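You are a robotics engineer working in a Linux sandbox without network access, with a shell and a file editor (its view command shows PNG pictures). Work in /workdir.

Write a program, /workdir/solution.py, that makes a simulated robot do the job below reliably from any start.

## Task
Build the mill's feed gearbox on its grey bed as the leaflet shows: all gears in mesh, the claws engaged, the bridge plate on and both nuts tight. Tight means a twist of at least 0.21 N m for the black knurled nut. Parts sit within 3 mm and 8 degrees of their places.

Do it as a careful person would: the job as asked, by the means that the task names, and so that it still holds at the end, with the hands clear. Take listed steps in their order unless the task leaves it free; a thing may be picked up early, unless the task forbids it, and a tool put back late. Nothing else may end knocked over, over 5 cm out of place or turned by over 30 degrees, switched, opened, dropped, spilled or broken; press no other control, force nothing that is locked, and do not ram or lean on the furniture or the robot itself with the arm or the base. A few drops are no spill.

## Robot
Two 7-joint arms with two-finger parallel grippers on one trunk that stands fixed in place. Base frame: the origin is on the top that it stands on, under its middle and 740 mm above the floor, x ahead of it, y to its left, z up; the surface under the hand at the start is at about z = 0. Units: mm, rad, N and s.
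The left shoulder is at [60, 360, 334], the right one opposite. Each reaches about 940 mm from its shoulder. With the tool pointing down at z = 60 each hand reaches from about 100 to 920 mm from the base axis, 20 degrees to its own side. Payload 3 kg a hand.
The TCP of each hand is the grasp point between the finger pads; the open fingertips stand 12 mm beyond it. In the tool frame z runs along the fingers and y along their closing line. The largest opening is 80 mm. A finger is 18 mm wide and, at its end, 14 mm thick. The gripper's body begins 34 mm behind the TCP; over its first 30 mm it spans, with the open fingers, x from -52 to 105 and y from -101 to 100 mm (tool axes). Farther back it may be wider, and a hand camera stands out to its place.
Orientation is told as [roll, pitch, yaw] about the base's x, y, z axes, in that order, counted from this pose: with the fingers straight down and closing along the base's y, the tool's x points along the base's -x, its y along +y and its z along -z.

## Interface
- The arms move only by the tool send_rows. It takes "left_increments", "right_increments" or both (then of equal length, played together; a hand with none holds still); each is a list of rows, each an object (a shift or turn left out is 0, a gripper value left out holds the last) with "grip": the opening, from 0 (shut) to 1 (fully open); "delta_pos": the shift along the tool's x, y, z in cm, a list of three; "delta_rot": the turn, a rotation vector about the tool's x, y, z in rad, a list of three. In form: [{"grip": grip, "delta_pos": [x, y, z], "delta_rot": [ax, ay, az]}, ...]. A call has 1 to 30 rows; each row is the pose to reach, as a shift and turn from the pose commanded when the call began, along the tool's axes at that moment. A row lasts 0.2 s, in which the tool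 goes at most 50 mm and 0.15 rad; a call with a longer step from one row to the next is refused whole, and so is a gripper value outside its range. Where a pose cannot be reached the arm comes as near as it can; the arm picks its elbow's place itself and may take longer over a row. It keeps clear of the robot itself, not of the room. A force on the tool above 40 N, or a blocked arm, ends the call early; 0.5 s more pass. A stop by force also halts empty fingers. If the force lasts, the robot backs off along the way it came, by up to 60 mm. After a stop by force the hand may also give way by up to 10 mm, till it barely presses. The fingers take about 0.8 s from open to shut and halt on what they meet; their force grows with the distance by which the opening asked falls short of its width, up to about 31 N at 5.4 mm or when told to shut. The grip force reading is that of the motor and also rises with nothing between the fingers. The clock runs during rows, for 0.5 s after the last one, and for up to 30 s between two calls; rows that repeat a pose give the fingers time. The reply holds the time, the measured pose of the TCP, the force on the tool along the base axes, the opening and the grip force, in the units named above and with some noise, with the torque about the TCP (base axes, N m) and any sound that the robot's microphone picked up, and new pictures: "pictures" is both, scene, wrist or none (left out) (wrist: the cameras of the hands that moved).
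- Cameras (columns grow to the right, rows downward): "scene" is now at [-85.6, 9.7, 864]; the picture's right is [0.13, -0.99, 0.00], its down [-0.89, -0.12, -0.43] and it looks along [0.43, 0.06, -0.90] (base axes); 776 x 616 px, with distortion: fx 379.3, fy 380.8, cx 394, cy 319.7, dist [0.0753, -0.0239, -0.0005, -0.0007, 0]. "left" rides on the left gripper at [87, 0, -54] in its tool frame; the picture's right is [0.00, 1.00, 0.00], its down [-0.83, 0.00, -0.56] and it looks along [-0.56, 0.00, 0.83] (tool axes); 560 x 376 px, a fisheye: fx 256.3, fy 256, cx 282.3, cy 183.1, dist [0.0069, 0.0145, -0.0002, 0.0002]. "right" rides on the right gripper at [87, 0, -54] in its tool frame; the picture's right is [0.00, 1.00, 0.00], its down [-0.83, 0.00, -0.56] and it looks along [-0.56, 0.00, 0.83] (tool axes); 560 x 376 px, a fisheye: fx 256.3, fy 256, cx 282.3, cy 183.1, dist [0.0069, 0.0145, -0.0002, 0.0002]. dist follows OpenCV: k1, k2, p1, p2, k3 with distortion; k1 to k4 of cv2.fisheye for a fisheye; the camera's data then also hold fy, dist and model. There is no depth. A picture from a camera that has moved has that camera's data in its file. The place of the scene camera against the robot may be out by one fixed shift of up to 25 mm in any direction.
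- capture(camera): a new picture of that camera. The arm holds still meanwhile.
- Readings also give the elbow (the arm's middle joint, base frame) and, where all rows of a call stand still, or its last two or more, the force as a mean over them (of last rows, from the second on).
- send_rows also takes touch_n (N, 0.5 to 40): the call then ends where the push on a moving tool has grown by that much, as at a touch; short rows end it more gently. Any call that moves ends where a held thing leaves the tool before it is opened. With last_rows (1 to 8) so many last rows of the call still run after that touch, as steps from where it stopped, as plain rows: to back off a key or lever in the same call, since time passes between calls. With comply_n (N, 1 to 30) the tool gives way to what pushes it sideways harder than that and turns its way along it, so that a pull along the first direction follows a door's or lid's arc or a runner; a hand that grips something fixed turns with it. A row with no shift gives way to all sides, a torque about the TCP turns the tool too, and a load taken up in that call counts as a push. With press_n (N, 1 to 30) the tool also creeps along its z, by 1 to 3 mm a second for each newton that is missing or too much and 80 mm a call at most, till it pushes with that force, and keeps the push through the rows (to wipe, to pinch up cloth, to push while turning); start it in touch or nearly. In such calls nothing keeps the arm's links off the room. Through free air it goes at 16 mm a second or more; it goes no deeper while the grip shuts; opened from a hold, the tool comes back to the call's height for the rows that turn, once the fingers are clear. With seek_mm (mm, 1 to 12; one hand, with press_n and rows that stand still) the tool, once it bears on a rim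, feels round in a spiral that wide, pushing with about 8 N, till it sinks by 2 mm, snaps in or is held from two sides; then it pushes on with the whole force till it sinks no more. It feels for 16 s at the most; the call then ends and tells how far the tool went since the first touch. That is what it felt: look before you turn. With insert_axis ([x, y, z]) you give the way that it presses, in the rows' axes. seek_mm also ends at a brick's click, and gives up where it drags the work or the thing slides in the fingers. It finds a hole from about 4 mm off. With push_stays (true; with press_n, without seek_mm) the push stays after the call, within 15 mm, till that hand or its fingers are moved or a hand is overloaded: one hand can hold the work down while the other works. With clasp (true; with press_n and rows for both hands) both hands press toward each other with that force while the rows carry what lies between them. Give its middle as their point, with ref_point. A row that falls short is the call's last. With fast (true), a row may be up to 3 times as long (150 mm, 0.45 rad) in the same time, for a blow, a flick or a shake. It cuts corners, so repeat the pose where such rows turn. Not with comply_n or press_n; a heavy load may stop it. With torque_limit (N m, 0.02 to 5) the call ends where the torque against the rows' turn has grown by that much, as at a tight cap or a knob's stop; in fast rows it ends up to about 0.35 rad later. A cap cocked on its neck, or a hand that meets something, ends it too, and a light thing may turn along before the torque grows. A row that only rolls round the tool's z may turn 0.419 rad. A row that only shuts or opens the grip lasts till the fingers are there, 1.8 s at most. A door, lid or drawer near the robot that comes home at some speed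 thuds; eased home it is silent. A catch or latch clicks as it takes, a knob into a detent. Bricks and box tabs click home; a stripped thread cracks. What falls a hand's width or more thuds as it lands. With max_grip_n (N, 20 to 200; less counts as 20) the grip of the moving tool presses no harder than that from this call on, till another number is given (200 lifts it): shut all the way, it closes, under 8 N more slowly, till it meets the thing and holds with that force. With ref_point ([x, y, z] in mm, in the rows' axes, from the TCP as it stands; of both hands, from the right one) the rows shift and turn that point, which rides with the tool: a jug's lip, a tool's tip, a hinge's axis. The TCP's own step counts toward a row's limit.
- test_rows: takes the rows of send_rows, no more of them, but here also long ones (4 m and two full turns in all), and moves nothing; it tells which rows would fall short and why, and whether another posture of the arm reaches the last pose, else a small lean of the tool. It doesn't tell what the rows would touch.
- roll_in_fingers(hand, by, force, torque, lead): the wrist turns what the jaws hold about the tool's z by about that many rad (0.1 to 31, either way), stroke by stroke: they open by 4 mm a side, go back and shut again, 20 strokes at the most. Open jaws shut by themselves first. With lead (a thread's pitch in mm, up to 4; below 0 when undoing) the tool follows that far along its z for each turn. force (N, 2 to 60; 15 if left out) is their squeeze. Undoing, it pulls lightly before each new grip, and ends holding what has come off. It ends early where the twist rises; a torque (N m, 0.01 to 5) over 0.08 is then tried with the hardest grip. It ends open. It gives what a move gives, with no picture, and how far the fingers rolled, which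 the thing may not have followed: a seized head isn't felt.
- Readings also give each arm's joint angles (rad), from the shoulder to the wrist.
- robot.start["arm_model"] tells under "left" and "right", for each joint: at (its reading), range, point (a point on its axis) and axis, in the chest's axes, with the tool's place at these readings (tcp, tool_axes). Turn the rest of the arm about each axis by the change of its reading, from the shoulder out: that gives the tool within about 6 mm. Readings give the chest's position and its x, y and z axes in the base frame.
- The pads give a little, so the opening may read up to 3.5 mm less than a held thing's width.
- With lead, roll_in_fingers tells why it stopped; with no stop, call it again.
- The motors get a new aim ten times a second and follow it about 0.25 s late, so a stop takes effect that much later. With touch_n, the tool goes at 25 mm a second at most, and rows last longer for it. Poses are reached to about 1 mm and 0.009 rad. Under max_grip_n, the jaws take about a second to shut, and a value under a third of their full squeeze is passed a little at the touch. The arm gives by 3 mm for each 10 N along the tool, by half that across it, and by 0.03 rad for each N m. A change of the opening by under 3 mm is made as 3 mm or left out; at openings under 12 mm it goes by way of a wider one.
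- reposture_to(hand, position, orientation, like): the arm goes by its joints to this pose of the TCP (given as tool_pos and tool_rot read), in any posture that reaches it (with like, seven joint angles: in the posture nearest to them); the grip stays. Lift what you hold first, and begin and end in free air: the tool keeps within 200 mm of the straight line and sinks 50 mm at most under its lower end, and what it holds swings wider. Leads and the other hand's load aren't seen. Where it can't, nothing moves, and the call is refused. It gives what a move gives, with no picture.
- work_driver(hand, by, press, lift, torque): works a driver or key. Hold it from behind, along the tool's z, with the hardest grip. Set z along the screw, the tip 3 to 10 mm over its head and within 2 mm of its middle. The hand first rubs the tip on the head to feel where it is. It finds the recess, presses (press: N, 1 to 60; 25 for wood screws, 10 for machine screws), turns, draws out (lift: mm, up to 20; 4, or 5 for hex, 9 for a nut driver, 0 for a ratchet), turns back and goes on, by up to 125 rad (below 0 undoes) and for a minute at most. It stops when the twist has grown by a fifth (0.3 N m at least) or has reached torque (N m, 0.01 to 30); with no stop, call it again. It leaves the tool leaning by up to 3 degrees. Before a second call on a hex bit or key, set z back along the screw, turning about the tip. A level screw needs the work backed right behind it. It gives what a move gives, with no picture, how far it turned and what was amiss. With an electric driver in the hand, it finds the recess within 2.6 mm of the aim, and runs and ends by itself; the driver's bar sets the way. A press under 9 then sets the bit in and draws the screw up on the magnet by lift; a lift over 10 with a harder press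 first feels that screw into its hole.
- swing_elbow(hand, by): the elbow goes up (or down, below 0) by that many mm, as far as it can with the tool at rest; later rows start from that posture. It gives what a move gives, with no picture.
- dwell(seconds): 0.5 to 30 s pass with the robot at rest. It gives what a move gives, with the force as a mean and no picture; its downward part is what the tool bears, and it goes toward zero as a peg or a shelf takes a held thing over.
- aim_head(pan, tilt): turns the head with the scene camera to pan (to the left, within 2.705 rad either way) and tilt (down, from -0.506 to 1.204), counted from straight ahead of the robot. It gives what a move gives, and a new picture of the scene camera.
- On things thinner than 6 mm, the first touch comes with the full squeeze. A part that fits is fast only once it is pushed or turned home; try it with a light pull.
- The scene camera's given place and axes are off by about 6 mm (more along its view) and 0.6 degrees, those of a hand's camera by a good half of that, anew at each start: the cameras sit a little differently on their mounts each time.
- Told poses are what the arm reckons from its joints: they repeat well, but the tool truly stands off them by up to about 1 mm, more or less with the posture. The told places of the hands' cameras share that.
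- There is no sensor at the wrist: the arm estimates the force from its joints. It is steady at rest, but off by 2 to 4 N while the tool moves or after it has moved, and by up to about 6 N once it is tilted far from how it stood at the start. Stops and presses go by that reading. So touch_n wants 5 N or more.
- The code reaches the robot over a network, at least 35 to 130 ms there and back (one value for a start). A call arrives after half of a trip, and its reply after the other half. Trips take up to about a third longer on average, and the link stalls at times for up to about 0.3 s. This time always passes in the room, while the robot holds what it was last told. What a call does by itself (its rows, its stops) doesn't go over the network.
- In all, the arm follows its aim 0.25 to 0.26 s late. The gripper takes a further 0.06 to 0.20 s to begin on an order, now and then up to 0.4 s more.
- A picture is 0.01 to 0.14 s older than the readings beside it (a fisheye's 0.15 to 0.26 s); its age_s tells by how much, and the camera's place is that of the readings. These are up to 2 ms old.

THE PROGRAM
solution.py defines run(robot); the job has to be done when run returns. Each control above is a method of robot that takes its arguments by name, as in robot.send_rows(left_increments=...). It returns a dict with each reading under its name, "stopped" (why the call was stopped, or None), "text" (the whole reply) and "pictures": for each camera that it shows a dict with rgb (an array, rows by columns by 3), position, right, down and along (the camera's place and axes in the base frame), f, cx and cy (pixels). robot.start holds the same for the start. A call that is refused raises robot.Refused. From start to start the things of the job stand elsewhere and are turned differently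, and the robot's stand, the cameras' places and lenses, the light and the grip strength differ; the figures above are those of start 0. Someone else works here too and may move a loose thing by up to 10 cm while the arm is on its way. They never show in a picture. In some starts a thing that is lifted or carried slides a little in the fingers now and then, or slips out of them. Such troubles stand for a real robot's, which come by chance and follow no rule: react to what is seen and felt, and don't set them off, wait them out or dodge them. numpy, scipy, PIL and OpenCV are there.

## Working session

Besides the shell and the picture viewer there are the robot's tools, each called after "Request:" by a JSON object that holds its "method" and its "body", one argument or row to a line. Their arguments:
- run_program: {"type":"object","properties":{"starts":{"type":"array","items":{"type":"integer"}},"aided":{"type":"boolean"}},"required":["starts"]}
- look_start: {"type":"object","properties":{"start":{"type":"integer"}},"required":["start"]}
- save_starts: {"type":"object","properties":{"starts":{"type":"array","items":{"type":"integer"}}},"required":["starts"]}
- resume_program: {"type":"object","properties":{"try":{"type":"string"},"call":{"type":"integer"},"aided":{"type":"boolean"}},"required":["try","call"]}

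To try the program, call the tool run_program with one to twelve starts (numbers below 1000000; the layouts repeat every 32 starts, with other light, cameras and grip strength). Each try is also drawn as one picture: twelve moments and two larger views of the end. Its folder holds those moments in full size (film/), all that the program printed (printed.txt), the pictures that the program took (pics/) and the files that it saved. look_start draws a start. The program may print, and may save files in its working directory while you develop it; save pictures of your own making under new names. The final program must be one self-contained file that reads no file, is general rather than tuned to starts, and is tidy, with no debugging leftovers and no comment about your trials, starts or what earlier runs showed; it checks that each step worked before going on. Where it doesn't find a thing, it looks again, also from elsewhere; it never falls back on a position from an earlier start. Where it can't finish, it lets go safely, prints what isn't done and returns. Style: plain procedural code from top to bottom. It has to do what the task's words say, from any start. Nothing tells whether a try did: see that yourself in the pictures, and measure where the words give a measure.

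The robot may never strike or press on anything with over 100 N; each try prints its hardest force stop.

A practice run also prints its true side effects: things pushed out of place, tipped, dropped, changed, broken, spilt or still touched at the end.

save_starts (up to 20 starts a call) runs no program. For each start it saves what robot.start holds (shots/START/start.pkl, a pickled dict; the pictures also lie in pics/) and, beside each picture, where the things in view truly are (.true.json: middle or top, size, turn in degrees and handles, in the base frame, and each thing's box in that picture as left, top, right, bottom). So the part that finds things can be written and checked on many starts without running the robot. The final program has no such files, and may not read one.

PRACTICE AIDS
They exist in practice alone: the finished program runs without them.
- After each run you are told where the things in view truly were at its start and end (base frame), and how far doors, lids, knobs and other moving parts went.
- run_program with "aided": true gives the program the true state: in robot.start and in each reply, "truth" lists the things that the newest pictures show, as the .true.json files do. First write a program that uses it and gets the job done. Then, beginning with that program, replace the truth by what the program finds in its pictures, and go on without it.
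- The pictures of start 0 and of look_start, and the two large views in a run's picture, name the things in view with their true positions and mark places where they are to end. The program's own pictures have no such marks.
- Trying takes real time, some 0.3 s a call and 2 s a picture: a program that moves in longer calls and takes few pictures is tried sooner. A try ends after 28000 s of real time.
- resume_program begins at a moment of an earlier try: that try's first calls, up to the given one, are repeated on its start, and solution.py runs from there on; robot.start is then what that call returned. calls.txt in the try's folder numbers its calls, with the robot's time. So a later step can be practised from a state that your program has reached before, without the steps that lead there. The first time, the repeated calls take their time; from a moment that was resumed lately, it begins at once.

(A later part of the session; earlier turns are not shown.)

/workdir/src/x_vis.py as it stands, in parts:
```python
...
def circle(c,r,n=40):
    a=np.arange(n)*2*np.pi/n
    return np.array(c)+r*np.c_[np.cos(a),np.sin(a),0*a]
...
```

```bash
cd /workdir; cat > src/a_head.py <<'E'
"""Builds the mill's feed gearbox on its bed. Lengths are in mm, angles in rad, forces in N."""
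import cv2
import numpy as np
from scipy.optimize import least_squares
from scipy.spatial.transform import Rotation
import pickle, time  #DBG

UP = np.array([0., 0., 1.])
DOWNWARD = np.diag([-1., 1., -1.])      # the tool's axes at roll = pitch = yaw = 0
HANDS = ('right', 'left')

# The bed. Places on it are counted along its length from the middle, positive to the robot's left.
BED_SIZE, BED_TOP, HOLE_RADIUS = (265., 84.), 20., 5.2
AXLE_PLACES, AXLE_TOP = (52.5, 0., -52.5), 82.
STUD_PLACES, STUD_TOP = (107.5, -107.5), 90.
STAND_SIZE, STAND_TOP, STAND_PLACES, STAND_FLOOR = (128., 48.), 20., (-40., 0., 40.), 6.
PLATE_SIZE = (244., 30.)

# Colours as middle and spread of (log brightness, log red/green, log blue/green) against the mat.
COLOURS = {
    'mat': ((0., 0., 0.), (2., .07, .06)),
    'bed': ((.25, .17, .11), (.3, .06, .06)),
    'bright': ((.85, .19, .15), (.33, .06, .06)),
    'black': ((-.2, .17, .18), (.35, .07, .07)),
    'cream': ((.75, .25, 0.), (.35, .06, .07)),
    'brass': ((.3, .38, -.85), (.6, .14, .3)),
    'copper': ((-.1, .56, -.3), (.6, .17, .2)),
    'wood': ((.1, .46, -.28), (.35, .08, .1)),
    'blue': ((0., .03, .33), (.6, .1, .11)),
}

# The parts as they stand on the bench, heights from their foot.
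#   body: (radius, bottom, top) of its cylinders     rims: (radius, height) of its sharp upper edges
#   face: (inner radius, outer radius, height) of the coloured face by which it is known
#   grip: (width between the fingers, height of the TCP)
PARTS = {
    'axle': dict(count=3, body=[(5., 0., 76.)], rims=[(2.9, 76.)], grip=(10., 63.)),
    'bush': dict(count=3, colour='copper', face=(4.5, 8., 47.), body=[(12.4, 0., 2.5), (7.9, 2.5, 47.)],
                 rims=[(5.15, 47.), (7.9, 47.), (12.3, 2.5)], grip=(16., 42.)),
    'black gear': dict(count=1, colour='black', face=(8.5, 12.2, 42.), body=[(20., 0., 12.), (12.2, 12., 42.)],
                       rims=[(8.45, 41.7), (12.15, 41.7)], grip=(24.4, 39.), teeth=14),
    'steel gear': dict(count=1, colour='bright', face=(14., 32., 12.), body=[(37., 0., 12.), (13.6, 12., 23.)],
                       rims=[(31.3, 12.), (13.6, 18.), (8.5, 17.5)], grip=(27., 25.), teeth=28),
    'spacer': dict(count=1, colour='bright', face=(8.5, 12.3, 22.5), body=[(12.3, 0., 22.5)],
                   rims=[(8.5, 22.4), (12.3, 22.4)], grip=(24.6, 26.)),
    'brass gear': dict(count=1, colour='brass', face=(9., 18., 20.), body=[(22., 0., 18.), (13.6, 18., 24.)],
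                       rims=[(8.6, 24.), (13.6, 24.), (16.3, 17.5)], grip=(27., 30.5), teeth=16),
    'cream gear': dict(count=1, colour='cream', face=(9., 30., 12.), body=[(34.5, 0., 12.), (13.7, 12., 18.5)],
                       rims=[(29., 12.), (13.7, 18.4), (8.3, 18.2)], grip=(27., 25.), teeth=26),
    'pillar': dict(count=2, colour='blue', face=(4., 10.3, 47.5), body=[(10.3, 0., 47.5)],
                   rims=[(4.1, 47.5), (10.3, 47.5)], grip=(20.6, 42.)),
    'plate': dict(count=1, colour='bright', body=[(15., 0., 10.)], grip=(30., 13.5)),
    'nut': dict(count=2, colour='black', face=(5., 14.4, 17.), body=[(14.6, 0., 17.)],
                rims=[(4.7, 17.), (14.4, 16.7)], grip=(29.5, 14.5)),
}

S = {}      # all that the program has learnt so far


class Stuck(Exception):
    """A step cannot be finished."""


# ---------------------------------------------------------------- geometry

def turn(axis, angle):
    x, y, z = axis
    k = np.array([[0., -z, y], [z, 0., -x], [-y, x, 0.]])
    return np.eye(3) + np.sin(angle) * k + (1 - np.cos(angle)) * k @ k


def turn_vector(matrix):
    return cv2.Rodrigues(matrix)[0].ravel()


def wrap(angle, period=2 * np.pi):
    return (angle + period / 2) % period - period / 2


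def heading(angle):
    return np.stack([np.cos(angle), np.sin(angle), np.zeros_like(angle)], -1)


def bearing(vector):
    return float(np.arctan2(vector[1], vector[0]))


def at_height(point, z):
    return np.array([point[0], point[1], z], float)


def apart(a, b):
    return float(np.hypot(a[0] - b[0], a[1] - b[1]))


def tool_axes(yaw, tilt=0.):
    """Fingers down; a tilt about the closing line lifts the camera's side of the hand."""
    return turn(UP, yaw) @ turn((0., 1., 0.), tilt) @ DOWNWARD


def yaw_of(axes):
    return bearing(axes[:, 1]) - np.pi / 2


E
cat > src/c_see.py <<'E'
# ---------------------------------------------------------------- pictures

def make_view(hand, picture, pos, axes):
    """A hand camera's picture, with its colours told against those of the green mat."""
    logs = np.log(cv2.GaussianBlur(picture['rgb'].astype(np.float32), (0, 0), .7) + 4)
    smooth = cv2.GaussianBlur(logs, (0, 0), 2)
    green = (2 * smooth[..., 1] - smooth[..., 0] - smooth[..., 2] > .28) & (smooth[..., 1] > 3.3)
    green[:, :40] = green[:, -40:] = green[310:] = False
    if green.sum() > 8000 or hand not in S['mat']:
        S['mat'][hand] = np.median(smooth[green] if green.any() else smooth.reshape(-1, 3), 0)
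    logs -= S['mat'][hand]
    colours = np.dstack([logs.mean(2), logs[..., 0] - logs[..., 1], logs[..., 2] - logs[..., 1]])
    view = dict(hand=hand, pos=pos, axes=axes, colours=colours, dist=np.array(picture['dist']),
                focal=np.array([picture['f'], picture['fy']]), centre=np.array([picture['cx'], picture['cy']]))
    view['open'] = open_pixels(view)
    return view


def camera_place(view):
    pos, axes = S['mount'][view['hand']]
    return view['pos'] + view['axes'] @ pos, view['axes'] @ axes


def project(view, points):
    pos, axes = camera_place(view)
    seen = (points - pos) @ axes
    off = np.hypot(seen[..., 0], seen[..., 1]) + 1e-9
    angle = np.arctan2(off, seen[..., 2])
    bent = angle * np.polyval(np.r_[view['dist'][::-1], 1.], angle ** 2)
    return seen[..., :2] * (bent / off)[..., None] * view['focal'] + view['centre']


def open_pixels(view):
    """The part of the picture that is inside the lens and not hidden by the hand."""
    mask = np.zeros(view['colours'].shape[:2], np.float32)
    cv2.circle(mask, np.int32(view['centre']), 275, 1, -1)
    mask[:2] = mask[308:] = 0
    inner = S['reading'][view['hand'] + '_gripper_width'] / 2
    for side in (-1, 1):
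        corners = np.array([(x, side * y, z) for x in (-14, 14)
                            for y, z in ((inner - 4, 16), (inner + 18, 16), (inner + 31, -20), (inner - 4, -34))])
        outline = cv2.convexHull(np.int32(project(view, view['pos'] + corners @ view['axes'].T)))
        cv2.fillConvexPoly(mask, outline, 0)
    return mask


def sample(image, pixels):
    flat = np.float32(pixels).reshape(-1, pixels.shape[-2], 2)
    values = cv2.remap(image, flat[..., 0], flat[..., 1], cv2.INTER_LINEAR)
    return values.reshape(pixels.shape[:-1] + image.shape[2:])


def likeness(view, colour):
    middle, spread = COLOURS[colour]
    return np.exp(-.5 * (((view['colours'] - np.float32(middle)) / np.float32(spread)) ** 2).sum(2))


# ---------------------------------------------------------------- finding things by their colour

def floor_grid(centre, reach_x, reach_y, cell):
    xs = centre[0] + np.arange(-reach_x, reach_x + cell / 2, cell)
    ys = centre[1] + np.arange(-reach_y, reach_y + cell / 2, cell)
    return np.dstack(np.meshgrid(xs, ys, [0.], indexing='ij'))


def mosaic(views, colour, grid, z):
    """How much the level z looks like that colour, mostly as the nearest views show it, and how well it is seen."""
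    total, weight = np.zeros((2,) + grid.shape[:2], np.float32)
    points = grid + z * UP
    for view in views:
        pixels = project(view, points)
        distance = np.linalg.norm(points - camera_place(view)[0], axis=2)
        share = np.float32(sample(view['open'], pixels) * (400 / np.maximum(distance, 300)) ** 6)
        total += share * sample(likeness(view, colour), pixels)
        weight += share
    return total / (weight + .01), weight


def mean_over(image, mask):
    return cv2.filter2D(image, -1, np.float32(mask) / max(mask.sum(), 1), borderType=cv2.BORDER_CONSTANT)


def round_scores(views, kind, grid):
    """For each place, how much a standing part of that kind seems to be there."""
    part, cell = PARTS[kind], grid[1, 0, 0] - grid[0, 0, 0]
    inner, outer, z = part['face']
    reach = cell * np.ceil((outer + 12) / cell)
    radius = np.linalg.norm(floor_grid((0, 0), reach, reach, cell), axis=2)
    top, weight = mosaic(views, part['colour'], grid, z)
    score = mean_over(top, (radius >= inner) & (radius <= outer))
    score -= .8 * mean_over(top, (radius > outer + 5) & (radius < outer + 11))
    score -= .4 * mean_over(top, radius < min(inner, 8.5) - 2)
    return score, mean_over(np.float32(weight > .05), radius <= outer)


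def long_scores(views, colour, size, z, grid, yaws):
    """For each place, how much a level rectangle of that colour seems to be there, and how it is turned."""
    cell = grid[1, 0, 0] - grid[0, 0, 0]
    reach = cell * np.ceil((size[0] / 2 + 20) / cell)
    around = floor_grid((0, 0), reach, reach, cell)
    top, weight = mosaic(views, colour, grid, z)
    scores = []
    for yaw in yaws:
        out = np.abs(around @ turn(UP, yaw))[..., :2] - np.array(size) / 2
        beside, beyond = (out[..., 0] < 0) & (abs(out[..., 1] - 6) < 4), (out[..., 1] < 0) & (abs(out[..., 0] - 6) < 4)
        scores.append(mean_over(top, out.max(2) < 0) - .5 * mean_over(top, beside) - .3 * mean_over(top, beyond))
    return np.max(scores, 0), np.array(yaws)[np.argmax(scores, 0)]


def peaks(score, grid, count, spacing=20.):
    """The best places of a score map, as (score, place, index)."""
    score, found = score.copy(), []
    for _ in range(count):
        index = np.unravel_index(score.argmax(), score.shape)
        found.append((float(score[index]), grid[index].copy(), index))
        score[np.linalg.norm(grid - grid[index], axis=2) < spacing] = -9
    return found


E
cat > tmp/det.py <<'E'
import sys,glob,pickle
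for f in ('a_head','c_see'): exec(open(f'src/{f}.py').read())
np.set_printoptions(precision=2,suppress=True,linewidth=200)
def load(f): return pickle.load(open(f,'rb'))
MR=np.array([[0,1,0],[-np.cos(.597),0,-np.sin(.597)],[-np.sin(.597),0,np.cos(.597)]]).T
NM={'flanged bush':'bush','short spacer':'spacer','blue pillar':'pillar','black knurled nut':'nut','bridge plate':'plate','steel axle':'axle'}
def getviews(s):
    S['mat']={};S['mount']={h:(np.array([87,0,-54.]),MR) for h in HANDS}
    vs=[];T={}
    for f in sorted(glob.glob(f'runs/00[78]_start{s}/sv*')):
        d=load(f);S['reading']=d['r'];vs.append(make_view(d['hand'],d['pic'],*d['pose']))
        for t in d['truth']: T[(NM.get(t['name'],t['name']),*t['centre'][:2])]=t
    return vs,T
ALL=[*range(20),21,26,28,30]
if __name__=='__main__':
  for s in ALL:
    vs,T=getviews(s)
    g=floor_grid((280,150),300,700,3.)
    sc,yw=long_scores(vs,'bed',BED_SIZE,20,g,np.pi/2+np.arange(-.3,.31,.05))
    p=peaks(sc,g,2,150);bed=p[0][1]
    o=f'{s} bed {p[0][0]:.2f}/{p[1][0]:.2f} {bed[:2]} {yw[p[0][2]]:.2f} |'
    g=floor_grid((280,bed[1]),290,520,2.)
    for k in PARTS:
        if k=='axle': continue
        n=PARTS[k]['count']
        if k=='plate': sc,yw=long_scores(vs,'bright',PLATE_SIZE,10,g,np.arange(0,np.pi,.07)); p=peaks(sc,g,2,130)
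        else: p=peaks(round_scores(vs,k,g)[0],g,n+1,30)
        e=max(min(apart(q[1],t[1:]) for t in T if t[0]==k) for q in p[:n])
        o+=f' {k[:5]} {p[n-1][0]:.2f}/{p[n][0]:.2f}'+(f' ERR{e:.0f}' if e>6 else '')
    sc,yw=long_scores(vs,'wood',STAND_SIZE,20,g,np.arange(0,np.pi,.1)); p=peaks(sc,g,2,100)
    e=min(apart(p[0][1],t[1:]) for t in T if t[0]=='axle')
    print(o,f'stand {p[0][0]:.2f}/{p[1][0]:.2f} {e:.0f}', 'dy',[int(f(t[2]-bed[1] for t in T if t[0] in PARTS)) for f in (min,max)],flush=True)
E
time python3 tmp/det.py
```

```text
0 bed 0.70/0.41 [268.  56.] 1.57 | bush 0.23/0.09 black 0.51/0.18 steel 0.65/0.62 space 0.57/0.25 brass 0.40/0.05 cream 0.82/0.11 pilla 0.39/0.16 plate 0.77/0.44 nut 0.59/0.15 stand 0.66/0.05 1 dy [-380, 295]
1 bed 0.75/0.37 [265. -61.] 1.57 | bush 0.40/0.12 black 0.45/0.32 steel 0.71/0.61 space 0.59/0.38 brass 0.46/0.05 cream 0.77/0.12 pilla 0.43/0.19 plate 0.80/0.43 nut 0.66/0.21 stand 0.71/0.06 6 dy [-312, 391]
2 bed 0.74/0.51 [268.   5.] 1.57 | bush 0.40/0.11 black 0.45/0.23 steel 0.69/0.58 space 0.63/0.24 brass 0.48/0.05 cream 0.77/0.11 pilla 0.53/0.17 plate 0.80/0.50 nut 0.62/0.16 stand 0.67/0.06 1 dy [-334, 361]
3 bed 0.65/0.44 [265. -55.] 1.57 | bush 0.22/0.11 ERR6 black 0.32/0.32 ERR357 steel 0.62/0.55 ERR541 space 0.36/0.33 ERR113 brass 0.41/0.03 cream 0.57/0.10 pilla 0.31/0.15 ERR9 plate 0.72/0.41 nut 0.49/0.28 stand 0.66/0.06 5 dy [-377, 407]
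4 bed 0.67/0.38 [268. -43.] 1.57 | bush 0.25/0.06 black 0.52/0.18 steel 0.70/0.65 space 0.74/0.25 brass 0.56/0.03 cream 0.73/0.11 pilla 0.35/0.17 plate 0.74/0.42 nut 0.50/0.15 stand 0.65/0.05 2 dy [-391, 289]
5 bed 0.73/0.45 [265. -40.] 1.57 | bush 0.24/0.11 black 0.53/0.21 steel 0.66/0.65 ERR287 space 0.63/0.23 brass 0.43/0.04 cream 0.83/0.12 pilla 0.40/0.17 plate 0.78/0.44 nut 0.63/0.22 stand 0.67/0.06 2 dy [-323, 421]
6 bed 0.71/0.43 [268.  53.] 1.57 | bush 0.40/0.11 black 0.22/0.17 ERR6 steel 0.69/0.58 space 0.34/0.25 brass 0.41/0.04 cream 0.73/0.11 pilla 0.46/0.18 plate 0.78/0.46 nut 0.49/0.17 stand 0.67/0.06 2 dy [-309, 365]
7 bed 0.75/0.52 [220.   5.] 1.57 | bush 0.39/0.14 black 0.55/0.18 steel 0.76/0.59 space 0.55/0.24 brass 0.48/0.04 cream 0.83/0.11 pilla 0.45/0.18 plate 0.80/0.45 nut 0.55/0.22 stand 0.68/0.09 5 dy [-316, 295]
8 bed 0.71/0.44 [268. -55.] 1.57 | bush 0.26/0.07 black 0.29/0.18 steel 0.72/0.65 space 0.33/0.20 brass 0.40/0.03 cream 0.73/0.11 pilla 0.29/0.17 plate 0.72/0.43 nut 0.25/0.16 ERR6 stand 0.64/0.08 2 dy [-279, 364]
9 bed 0.71/0.39 [265.  44.] 1.57 | bush 0.32/0.11 black 0.35/0.26 steel 0.72/0.57 space 0.47/0.32 brass 0.40/0.05 cream 0.77/0.11 pilla 0.36/0.16 plate 0.77/0.42 nut 0.54/0.27 stand 0.69/0.06 2 dy [-264, 335]
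10 bed 0.71/0.44 [265. -58.] 1.57 | bush 0.32/0.07 black 0.53/0.27 steel 0.71/0.65 space 0.67/0.31 brass 0.52/0.03 cream 0.83/0.11 pilla 0.48/0.16 plate 0.81/0.44 nut 0.55/0.24 stand 0.71/0.06 2 dy [-282, 329]
11 bed 0.70/0.46 [265.  56.] 1.57 | bush 0.40/0.20 black 0.40/0.20 steel 0.66/0.54 space 0.44/0.29 brass 0.41/0.03 cream 0.72/0.11 pilla 0.56/0.15 plate 0.73/0.45 nut 0.58/0.14 stand 0.69/0.05 2 dy [-272, 292]
12 bed 0.72/0.37 [265. 245.] 1.57 | bush 0.53/0.44 black 0.42/0.20 steel 0.78/0.52 space 0.56/0.29 brass 0.27/0.05 cream 0.74/0.11 pilla 0.59/0.15 plate 0.83/0.36 nut 0.48/0.18 stand 0.72/0.06 1 dy [-320, 396]
13 bed 0.72/0.44 [ 265. -154.] 1.57 | bush 0.29/0.09 black 0.48/0.20 steel 0.68/0.50 ERR210 space 0.40/0.30 brass 0.59/0.04 cream 0.78/0.11 pilla 0.53/0.16 plate 0.81/0.42 nut 0.54/0.28 stand 0.73/0.06 4 dy [-333, 346]
14 bed 0.74/0.38 [268.  59.] 1.57 | bush 0.30/0.11 black 0.42/0.19 steel 0.74/0.60 space 0.54/0.31 brass 0.38/0.03 cream 0.76/0.10 pilla 0.49/0.15 plate 0.65/0.45 nut 0.61/0.18 stand 0.64/0.05 2 dy [-382, 345]
15 bed 0.71/0.51 [268.   5.] 1.57 | bush 0.39/0.17 black 0.37/0.16 steel 0.69/0.58 space 0.54/0.21 brass 0.60/0.05 cream 0.72/0.10 pilla 0.48/0.19 plate 0.73/0.50 ERR16 nut 0.61/0.11 stand 0.65/0.06 4 dy [-371, 366]
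16 bed 0.70/0.45 [265.  56.] 1.57 | bush 0.29/0.12 black 0.32/0.18 steel 0.60/0.54 space 0.56/0.29 brass 0.60/0.04 cream 0.75/0.11 pilla 0.34/0.17 plate 0.79/0.44 nut 0.45/0.27 stand 0.60/0.06 4 dy [-335, 329]
17 bed 0.72/0.34 [ 268. -154.] 1.57 | bush 0.32/0.12 black 0.47/0.39 steel 0.59/0.38 ERR165 space 0.55/0.19 brass 0.51/0.04 cream 0.71/0.10 pilla 0.52/0.21 plate 0.74/0.39 nut 0.55/0.27 stand 0.69/0.05 2 dy [-360, 286]
18 bed 0.75/0.36 [268.  56.] 1.57 | bush 0.44/0.12 black 0.55/0.21 steel 0.71/0.57 space 0.62/0.23 brass 0.46/0.06 cream 0.78/0.10 pilla 0.59/0.17 plate 0.80/0.42 nut 0.56/0.28 stand 0.68/0.06 1 dy [-337, 388]
19 bed 0.65/0.48 [ 265. -157.] 1.57 | bush 0.17/0.09 black 0.51/0.40 steel 0.65/0.58 ERR194 space 0.55/0.26 brass 0.36/0.04 cream 0.88/0.12 pilla 0.38/0.16 plate 0.76/0.35 nut 0.52/0.25 stand 0.69/0.05 0 dy [-347, 337]
21 bed 0.69/0.26 [268. 557.] 1.57 | bush 0.31/0.11 black 0.40/0.40 steel 0.53/0.44 space 0.45/0.40 brass 0.17/0.09 ERR7 cream 0.73/0.10 pilla 0.47/0.17 plate 0.67/0.41 nut 0.57/0.20 stand 0.68/0.07 1 dy [-377, 254]
26 bed 0.69/0.31 [265. 140.] 1.57 | bush 0.33/0.13 black 0.37/0.16 steel 0.72/0.49 space 0.47/0.24 brass 0.46/0.03 cream 0.77/0.10 pilla 0.57/0.19 plate 0.74/0.43 nut 0.20/0.15 ERR215 stand 0.65/0.06 4 dy [-331, 295]
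28 bed 0.68/0.42 [265. -46.] 1.57 | bush 0.24/0.24 ERR32 black 0.47/0.17 steel 0.65/0.48 ERR316 space 0.72/0.18 brass 0.60/0.05 cream 0.79/0.11 pilla 0.25/0.16 plate 0.74/0.44 nut 0.39/0.14 stand 0.63/0.06 1 dy [-327, 296]
30 bed 0.71/0.48 [ 265. -100.] 1.57 | bush 0.34/0.07 black 0.40/0.31 steel 0.71/0.61 ERR6 space 0.51/0.30 ERR6 brass 0.52/0.04 cream 0.81/0.11 pilla 0.37/0.13 plate 0.78/0.41 nut 0.51/0.26 ERR7 stand 0.68/0.08 2 dy [-352, 353]
real	1m27.445s
user	1m29.085s
sys	0m1.795s
```

```bash
cd /workdir; ls; ls src tmp runs | head -150
```

```text
lib0.py
mont.py
pics
runs
shots
solution.py
src
start0
svm.py
tmp
runs:
002_start1
004_start0
005_start0
006_start0
006_start21
007_start0
007_start1
007_start10
007_start11
007_start2
007_start3
007_start4
007_start5
007_start6
007_start7
007_start8
007_start9
008_start12
008_start13
008_start14
008_start15
008_start16
008_start17
008_start18
008_start19
008_start21
008_start26
008_start28
008_start30
009_start0

src:
a_head.py
c_see.py
x_kin.py
x_vis.py

tmp:
a.py
ba.py
det.py
fix0_left.npy
fix0_right.npy
geo.py
m.png
m2.png
stat.py
sv.py
```

```bash
cd /workdir; cat src/a_head.py; cat src/c_see.py; cat src/x_kin.py
```

```text
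"""Builds the mill's feed gearbox on its bed. Lengths are in mm, angles in rad, forces in N."""
import cv2
import numpy as np
from scipy.optimize import least_squares
from scipy.spatial.transform import Rotation
import pickle, time  #DBG

UP = np.array([0., 0., 1.])
DOWNWARD = np.diag([-1., 1., -1.])      # the tool's axes at roll = pitch = yaw = 0
HANDS = ('right', 'left')

# The bed. Places on it are counted along its length from the middle, positive to the robot's left.
BED_SIZE, BED_TOP, HOLE_RADIUS = (265., 84.), 20., 5.2
AXLE_PLACES, AXLE_TOP = (52.5, 0., -52.5), 82.
STUD_PLACES, STUD_TOP = (107.5, -107.5), 90.
STAND_SIZE, STAND_TOP, STAND_PLACES, STAND_FLOOR = (128., 48.), 20., (-40., 0., 40.), 6.
PLATE_SIZE = (244., 30.)

# Colours as middle and spread of (log brightness, log red/green, log blue/green) against the mat.
COLOURS = {
    'mat': ((0., 0., 0.), (2., .07, .06)),
    'bed': ((.25, .17, .11), (.3, .06, .06)),
    'bright': ((.85, .19, .15), (.33, .06, .06)),
    'black': ((-.2, .17, .18), (.35, .07, .07)),
    'cream': ((.75, .25, 0.), (.35, .06, .07)),
    'brass': ((.3, .38, -.85), (.6, .14, .3)),
    'copper': ((-.1, .56, -.3), (.6, .17, .2)),
    'wood': ((.1, .46, -.28), (.35, .08, .1)),
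    'blue': ((0., .03, .33), (.6, .1, .11)),
}

# The parts as they stand on the bench, heights from their foot.
#   body: (radius, bottom, top) of its cylinders     rims: (radius, height) of its sharp upper edges
#   face: (inner radius, outer radius, height) of the coloured face by which it is known
#   grip: (width between the fingers, height of the TCP)
PARTS = {
    'axle': dict(count=3, body=[(5., 0., 76.)], rims=[(2.9, 76.)], grip=(10., 63.)),
    'bush': dict(count=3, colour='copper', face=(4.5, 8., 47.), body=[(12.4, 0., 2.5), (7.9, 2.5, 47.)],
                 rims=[(5.15, 47.), (7.9, 47.), (12.3, 2.5)], grip=(16., 42.)),
    'black gear': dict(count=1, colour='black', face=(8.5, 12.2, 42.), body=[(20., 0., 12.), (12.2, 12., 42.)],
                       rims=[(8.45, 41.7), (12.15, 41.7)], grip=(24.4, 39.), teeth=14),
    'steel gear': dict(count=1, colour='bright', face=(14., 32., 12.), body=[(37., 0., 12.), (13.6, 12., 23.)],
                       rims=[(31.3, 12.), (13.6, 18.), (8.5, 17.5)], grip=(27., 25.), teeth=28),
    'spacer': dict(count=1, colour='bright', face=(8.5, 12.3, 22.5), body=[(12.3, 0., 22.5)],
                   rims=[(8.5, 22.4), (12.3, 22.4)], grip=(24.6, 26.)),
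    'brass gear': dict(count=1, colour='brass', face=(9., 18., 20.), body=[(22., 0., 18.), (13.6, 18., 24.)],
                       rims=[(8.6, 24.), (13.6, 24.), (16.3, 17.5)], grip=(27., 30.5), teeth=16),
    'cream gear': dict(count=1, colour='cream', face=(9., 30., 12.), body=[(34.5, 0., 12.), (13.7, 12., 18.5)],
                       rims=[(29., 12.), (13.7, 18.4), (8.3, 18.2)], grip=(27., 25.), teeth=26),
    'pillar': dict(count=2, colour='blue', face=(4., 10.3, 47.5), body=[(10.3, 0., 47.5)],
                   rims=[(4.1, 47.5), (10.3, 47.5)], grip=(20.6, 42.)),
    'plate': dict(count=1, colour='bright', body=[(15., 0., 10.)], grip=(30., 13.5)),
    'nut': dict(count=2, colour='black', face=(5., 14.4, 17.), body=[(14.6, 0., 17.)],
                rims=[(4.7, 17.), (14.4, 16.7)], grip=(29.5, 14.5)),
}

S = {}      # all that the program has learnt so far


class Stuck(Exception):
    """A step cannot be finished."""


# ---------------------------------------------------------------- geometry

def turn(axis, angle):
    x, y, z = axis
    k = np.array([[0., -z, y], [z, 0., -x], [-y, x, 0.]])
    return np.eye(3) + np.sin(angle) * k + (1 - np.cos(angle)) * k @ k


def turn_vector(matrix):
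    return cv2.Rodrigues(matrix)[0].ravel()


def wrap(angle, period=2 * np.pi):
    return (angle + period / 2) % period - period / 2


def heading(angle):
    return np.stack([np.cos(angle), np.sin(angle), np.zeros_like(angle)], -1)


def bearing(vector):
    return float(np.arctan2(vector[1], vector[0]))


def at_height(point, z):
    return np.array([point[0], point[1], z], float)


def apart(a, b):
    return float(np.hypot(a[0] - b[0], a[1] - b[1]))


def tool_axes(yaw, tilt=0.):
    """Fingers down; a tilt about the closing line lifts the camera's side of the hand."""
    return turn(UP, yaw) @ turn((0., 1., 0.), tilt) @ DOWNWARD


def yaw_of(axes):
    return bearing(axes[:, 1]) - np.pi / 2


# ---------------------------------------------------------------- pictures

def make_view(hand, picture, pos, axes):
    """A hand camera's picture, with its colours told against those of the green mat."""
    logs = np.log(cv2.GaussianBlur(picture['rgb'].astype(np.float32), (0, 0), .7) + 4)
    smooth = cv2.GaussianBlur(logs, (0, 0), 2)
    green = (2 * smooth[..., 1] - smooth[..., 0] - smooth[..., 2] > .28) & (smooth[..., 1] > 3.3)
    green[:, :40] = green[:, -40:] = green[310:] = False
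    if green.sum() > 8000 or hand not in S['mat']:
        S['mat'][hand] = np.median(smooth[green] if green.any() else smooth.reshape(-1, 3), 0)
    logs -= S['mat'][hand]
    colours = np.dstack([logs.mean(2), logs[..., 0] - logs[..., 1], logs[..., 2] - logs[..., 1]])
    view = dict(hand=hand, pos=pos, axes=axes, colours=colours, dist=np.array(picture['dist']),
                focal=np.array([picture['f'], picture['fy']]), centre=np.array([picture['cx'], picture['cy']]))
    view['open'] = open_pixels(view)
    return view


def camera_place(view):
    pos, axes = S['mount'][view['hand']]
    return view['pos'] + view['axes'] @ pos, view['axes'] @ axes


def project(view, points):
    pos, axes = camera_place(view)
    seen = (points - pos) @ axes
    off = np.hypot(seen[..., 0], seen[..., 1]) + 1e-9
    angle = np.arctan2(off, seen[..., 2])
    bent = angle * np.polyval(np.r_[view['dist'][::-1], 1.], angle ** 2)
    return seen[..., :2] * (bent / off)[..., None] * view['focal'] + view['centre']


def open_pixels(view):
    """The part of the picture that is inside the lens and not hidden by the hand."""
    mask = np.zeros(view['colours'].shape[:2], np.float32)
    cv2.circle(mask, np.int32(view['centre']), 275, 1, -1)
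    mask[:2] = mask[308:] = 0
    inner = S['reading'][view['hand'] + '_gripper_width'] / 2
    for side in (-1, 1):
        corners = np.array([(x, side * y, z) for x in (-14, 14)
                            for y, z in ((inner - 4, 16), (inner + 18, 16), (inner + 31, -20), (inner - 4, -34))])
        outline = cv2.convexHull(np.int32(project(view, view['pos'] + corners @ view['axes'].T)))
        cv2.fillConvexPoly(mask, outline, 0)
    return mask


def sample(image, pixels):
    flat = np.float32(pixels).reshape(-1, pixels.shape[-2], 2)
    values = cv2.remap(image, flat[..., 0], flat[..., 1], cv2.INTER_LINEAR)
    return values.reshape(pixels.shape[:-1] + image.shape[2:])


def likeness(view, colour):
    middle, spread = COLOURS[colour]
    return np.exp(-.5 * (((view['colours'] - np.float32(middle)) / np.float32(spread)) ** 2).sum(2))


# ---------------------------------------------------------------- finding things by their colour

def floor_grid(centre, reach_x, reach_y, cell):
    xs = centre[0] + np.arange(-reach_x, reach_x + cell / 2, cell)
    ys = centre[1] + np.arange(-reach_y, reach_y + cell / 2, cell)
    return np.dstack(np.meshgrid(xs, ys, [0.], indexing='ij'))


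def mosaic(views, colour, grid, z):
    """How much the level z looks like that colour, mostly as the nearest views show it, and how well it is seen."""
    total, weight = np.zeros((2,) + grid.shape[:2], np.float32)
    points = grid + z * UP
    for view in views:
        pixels = project(view, points)
        distance = np.linalg.norm(points - camera_place(view)[0], axis=2)
        share = np.float32(sample(view['open'], pixels) * (400 / np.maximum(distance, 300)) ** 6)
        total += share * sample(likeness(view, colour), pixels)
        weight += share
    return total / (weight + .01), weight


def mean_over(image, mask):
    return cv2.filter2D(image, -1, np.float32(mask) / max(mask.sum(), 1), borderType=cv2.BORDER_CONSTANT)


def round_scores(views, kind, grid):
    """For each place, how much a standing part of that kind seems to be there."""
    part, cell = PARTS[kind], grid[1, 0, 0] - grid[0, 0, 0]
    inner, outer, z = part['face']
    reach = cell * np.ceil((outer + 12) / cell)
    radius = np.linalg.norm(floor_grid((0, 0), reach, reach, cell), axis=2)
    top, weight = mosaic(views, part['colour'], grid, z)
    score = mean_over(top, (radius >= inner) & (radius <= outer))
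    score -= .8 * mean_over(top, (radius > outer + 5) & (radius < outer + 11))
    score -= .4 * mean_over(top, radius < min(inner, 8.5) - 2)
    return score, mean_over(np.float32(weight > .05), radius <= outer)


def long_scores(views, colour, size, z, grid, yaws):
    """For each place, how much a level rectangle of that colour seems to be there, and how it is turned."""
    cell = grid[1, 0, 0] - grid[0, 0, 0]
    reach = cell * np.ceil((size[0] / 2 + 20) / cell)
    around = floor_grid((0, 0), reach, reach, cell)
    top, weight = mosaic(views, colour, grid, z)
    scores = []
    for yaw in yaws:
        out = np.abs(around @ turn(UP, yaw))[..., :2] - np.array(size) / 2
        beside, beyond = (out[..., 0] < 0) & (abs(out[..., 1] - 6) < 4), (out[..., 1] < 0) & (abs(out[..., 0] - 6) < 4)
        scores.append(mean_over(top, out.max(2) < 0) - .5 * mean_over(top, beside) - .3 * mean_over(top, beyond))
    return np.max(scores, 0), np.array(yaws)[np.argmax(scores, 0)]


def peaks(score, grid, count, spacing=20.):
    """The best places of a score map, as (score, place, index)."""
    score, found = score.copy(), []
    for _ in range(count):
        index = np.unravel_index(score.argmax(), score.shape)
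        found.append((float(score[index]), grid[index].copy(), index))
        score[np.linalg.norm(grid - grid[index], axis=2) < spacing] = -9
    return found


import numpy as np, cv2, pickle, time
from scipy.spatial.transform import Rotation
S={}
DOWN=np.diag([-1.,1.,-1.])
def turn(axis,angle):
    x,y,z=axis
    k=np.array([[0,-z,y],[z,0,-x],[-y,x,0.]])
    return np.eye(3)+np.sin(angle)*k+(1-np.cos(angle))*k@k
def tool_axes(yaw,tilt=0.):
    return turn((0,0,1),yaw)@turn((0,1,0),tilt)@DOWN
def rotvec(m): return cv2.Rodrigues(m)[0].ravel()
def wrap(a,period=2*np.pi): return (a+period/2)%period-period/2
def call(name,**kw):
    r=getattr(S['robot'],name)(**kw)
    if 'left_tool_pos' in r: S['r']=r
    return r
def pose(h):
    r=S['r']; return np.array(r[h+'_tool_pos']), Rotation.from_euler('xyz',r[h+'_tool_rot']).as_matrix()@DOWN
def shoulder(h):
    return np.array(S['start']['arm_model'][h]['point'][0])+S['start']['chest position']
def forward(h,q):
    m=S['start']['arm_model'][h]
    R=np.eye(3); t=np.array(S['start']['chest position'],float)
    pts=[];axs=[]
    for a,p,d in zip(np.array(m['axis']),np.array(m['point']),q-np.array(m['at'])):
        pts.append(R@p+t); axs.append(R@a)
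        Rj=turn(a/np.linalg.norm(a),d)
        t=t+R@(p-Rj@p); R=R@Rj
    return R@m['tcp']+t, R@np.array(m['tool_axes']).T, np.array(pts),np.array(axs)
def posture(h,pos,axes):
    side=1 if h=='right' else -1
    d=pos-shoulder(h)
    th=np.arctan2(d[1],d[0])
    psi=np.arctan2(-axes[0,1],axes[1,1])-th
    q=np.array([side*th,0.2,0,2.2,0,0.75,wrap(-side*psi+0.785)-0.785])
    free=[0,1,3,4,5,6]
    for _ in range(30):
        p,R,pts,axs=forward(h,q)
        e=np.r_[(pos-p)/300,rotvec(axes@R.T)]
        if np.abs(e).max()<1e-3: break
        J=np.vstack([np.cross(axs,p-pts).T/300,axs.T])[:,free]
        dq=np.linalg.solve(J.T@J+1e-4*np.eye(6),J.T@e)
        q[free]+=dq*min(1,0.5/np.abs(dq).max())
    else: return None
    q[6]=wrap(q[6]+0.785)-0.785
    lim=np.array(S['start']['arm_model'][h]['range'])
    return q if np.all((q>lim[:,0]+.03)&(q<lim[:,1]-.03)) else None
def go(h,pos,axes):
    pos=np.array(pos,float)
    q=posture(h,pos,axes)
    if q is None: print('no IK',h,pos); return None
    try:
        return call('reposture_to',hand=h,position=pos.tolist(),orientation=Rotation.from_matrix(axes@DOWN).as_euler('xyz').tolist(),like=q.tolist())
    except S['robot'].Refused as e:
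        print('refused',h,pos,e); return None
def slide(h,pos,axes,grip=None,step=30,hold=0,**kw):
    p0,Ra=pose(h)
    d=Ra.T@(np.array(pos,float)-p0); w=rotvec(Ra.T@axes)
    n=int(max(1,np.ceil(np.linalg.norm(d)/step),np.ceil(np.linalg.norm(w)/.13)))
    rows=[{'delta_pos':(d*(i/n)/10).tolist(),'delta_rot':(w*i/n).tolist()} for i in list(range(1,n+1))+[n]*hold]
    if grip is not None:
        for x in rows: x['grip']=grip
    r=call('send_rows',**{h+'_increments':rows},**kw)
    return r
def snap(h,name):
    r=call('capture',camera=h)
    pickle.dump({'pic':r['pictures'][h],'truth':r.get('truth'),'pose':pose(h),'r':{k:v for k,v in S['r'].items() if k not in('pictures','truth')},'hand':h},open(name+'.pkl','wb'))
    return r
def polar(h,th,r,z):
    return np.r_[shoulder(h)[:2]+r*np.array([np.cos(th),np.sin(th)]),z]
def park(h):
    th=1.4 if h=='left' else -1.4
    return go(h,polar(h,th,480,380),tool_axes(th))
def begin(robot):
    S['robot']=robot;S['start']=S['r']=robot.start
def look(h,name,hold=2):
    r=call('send_rows',**{h+'_increments':[{}]*hold},pictures='wrist')
    pickle.dump({'pic':r['pictures'][h],'truth':r.get('truth'),'pose':pose(h),'r':{k:v for k,v in S['r'].items() if k not in('pictures','truth')},'hand':h},open(name+'.pkl','wb'))
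    return r
```

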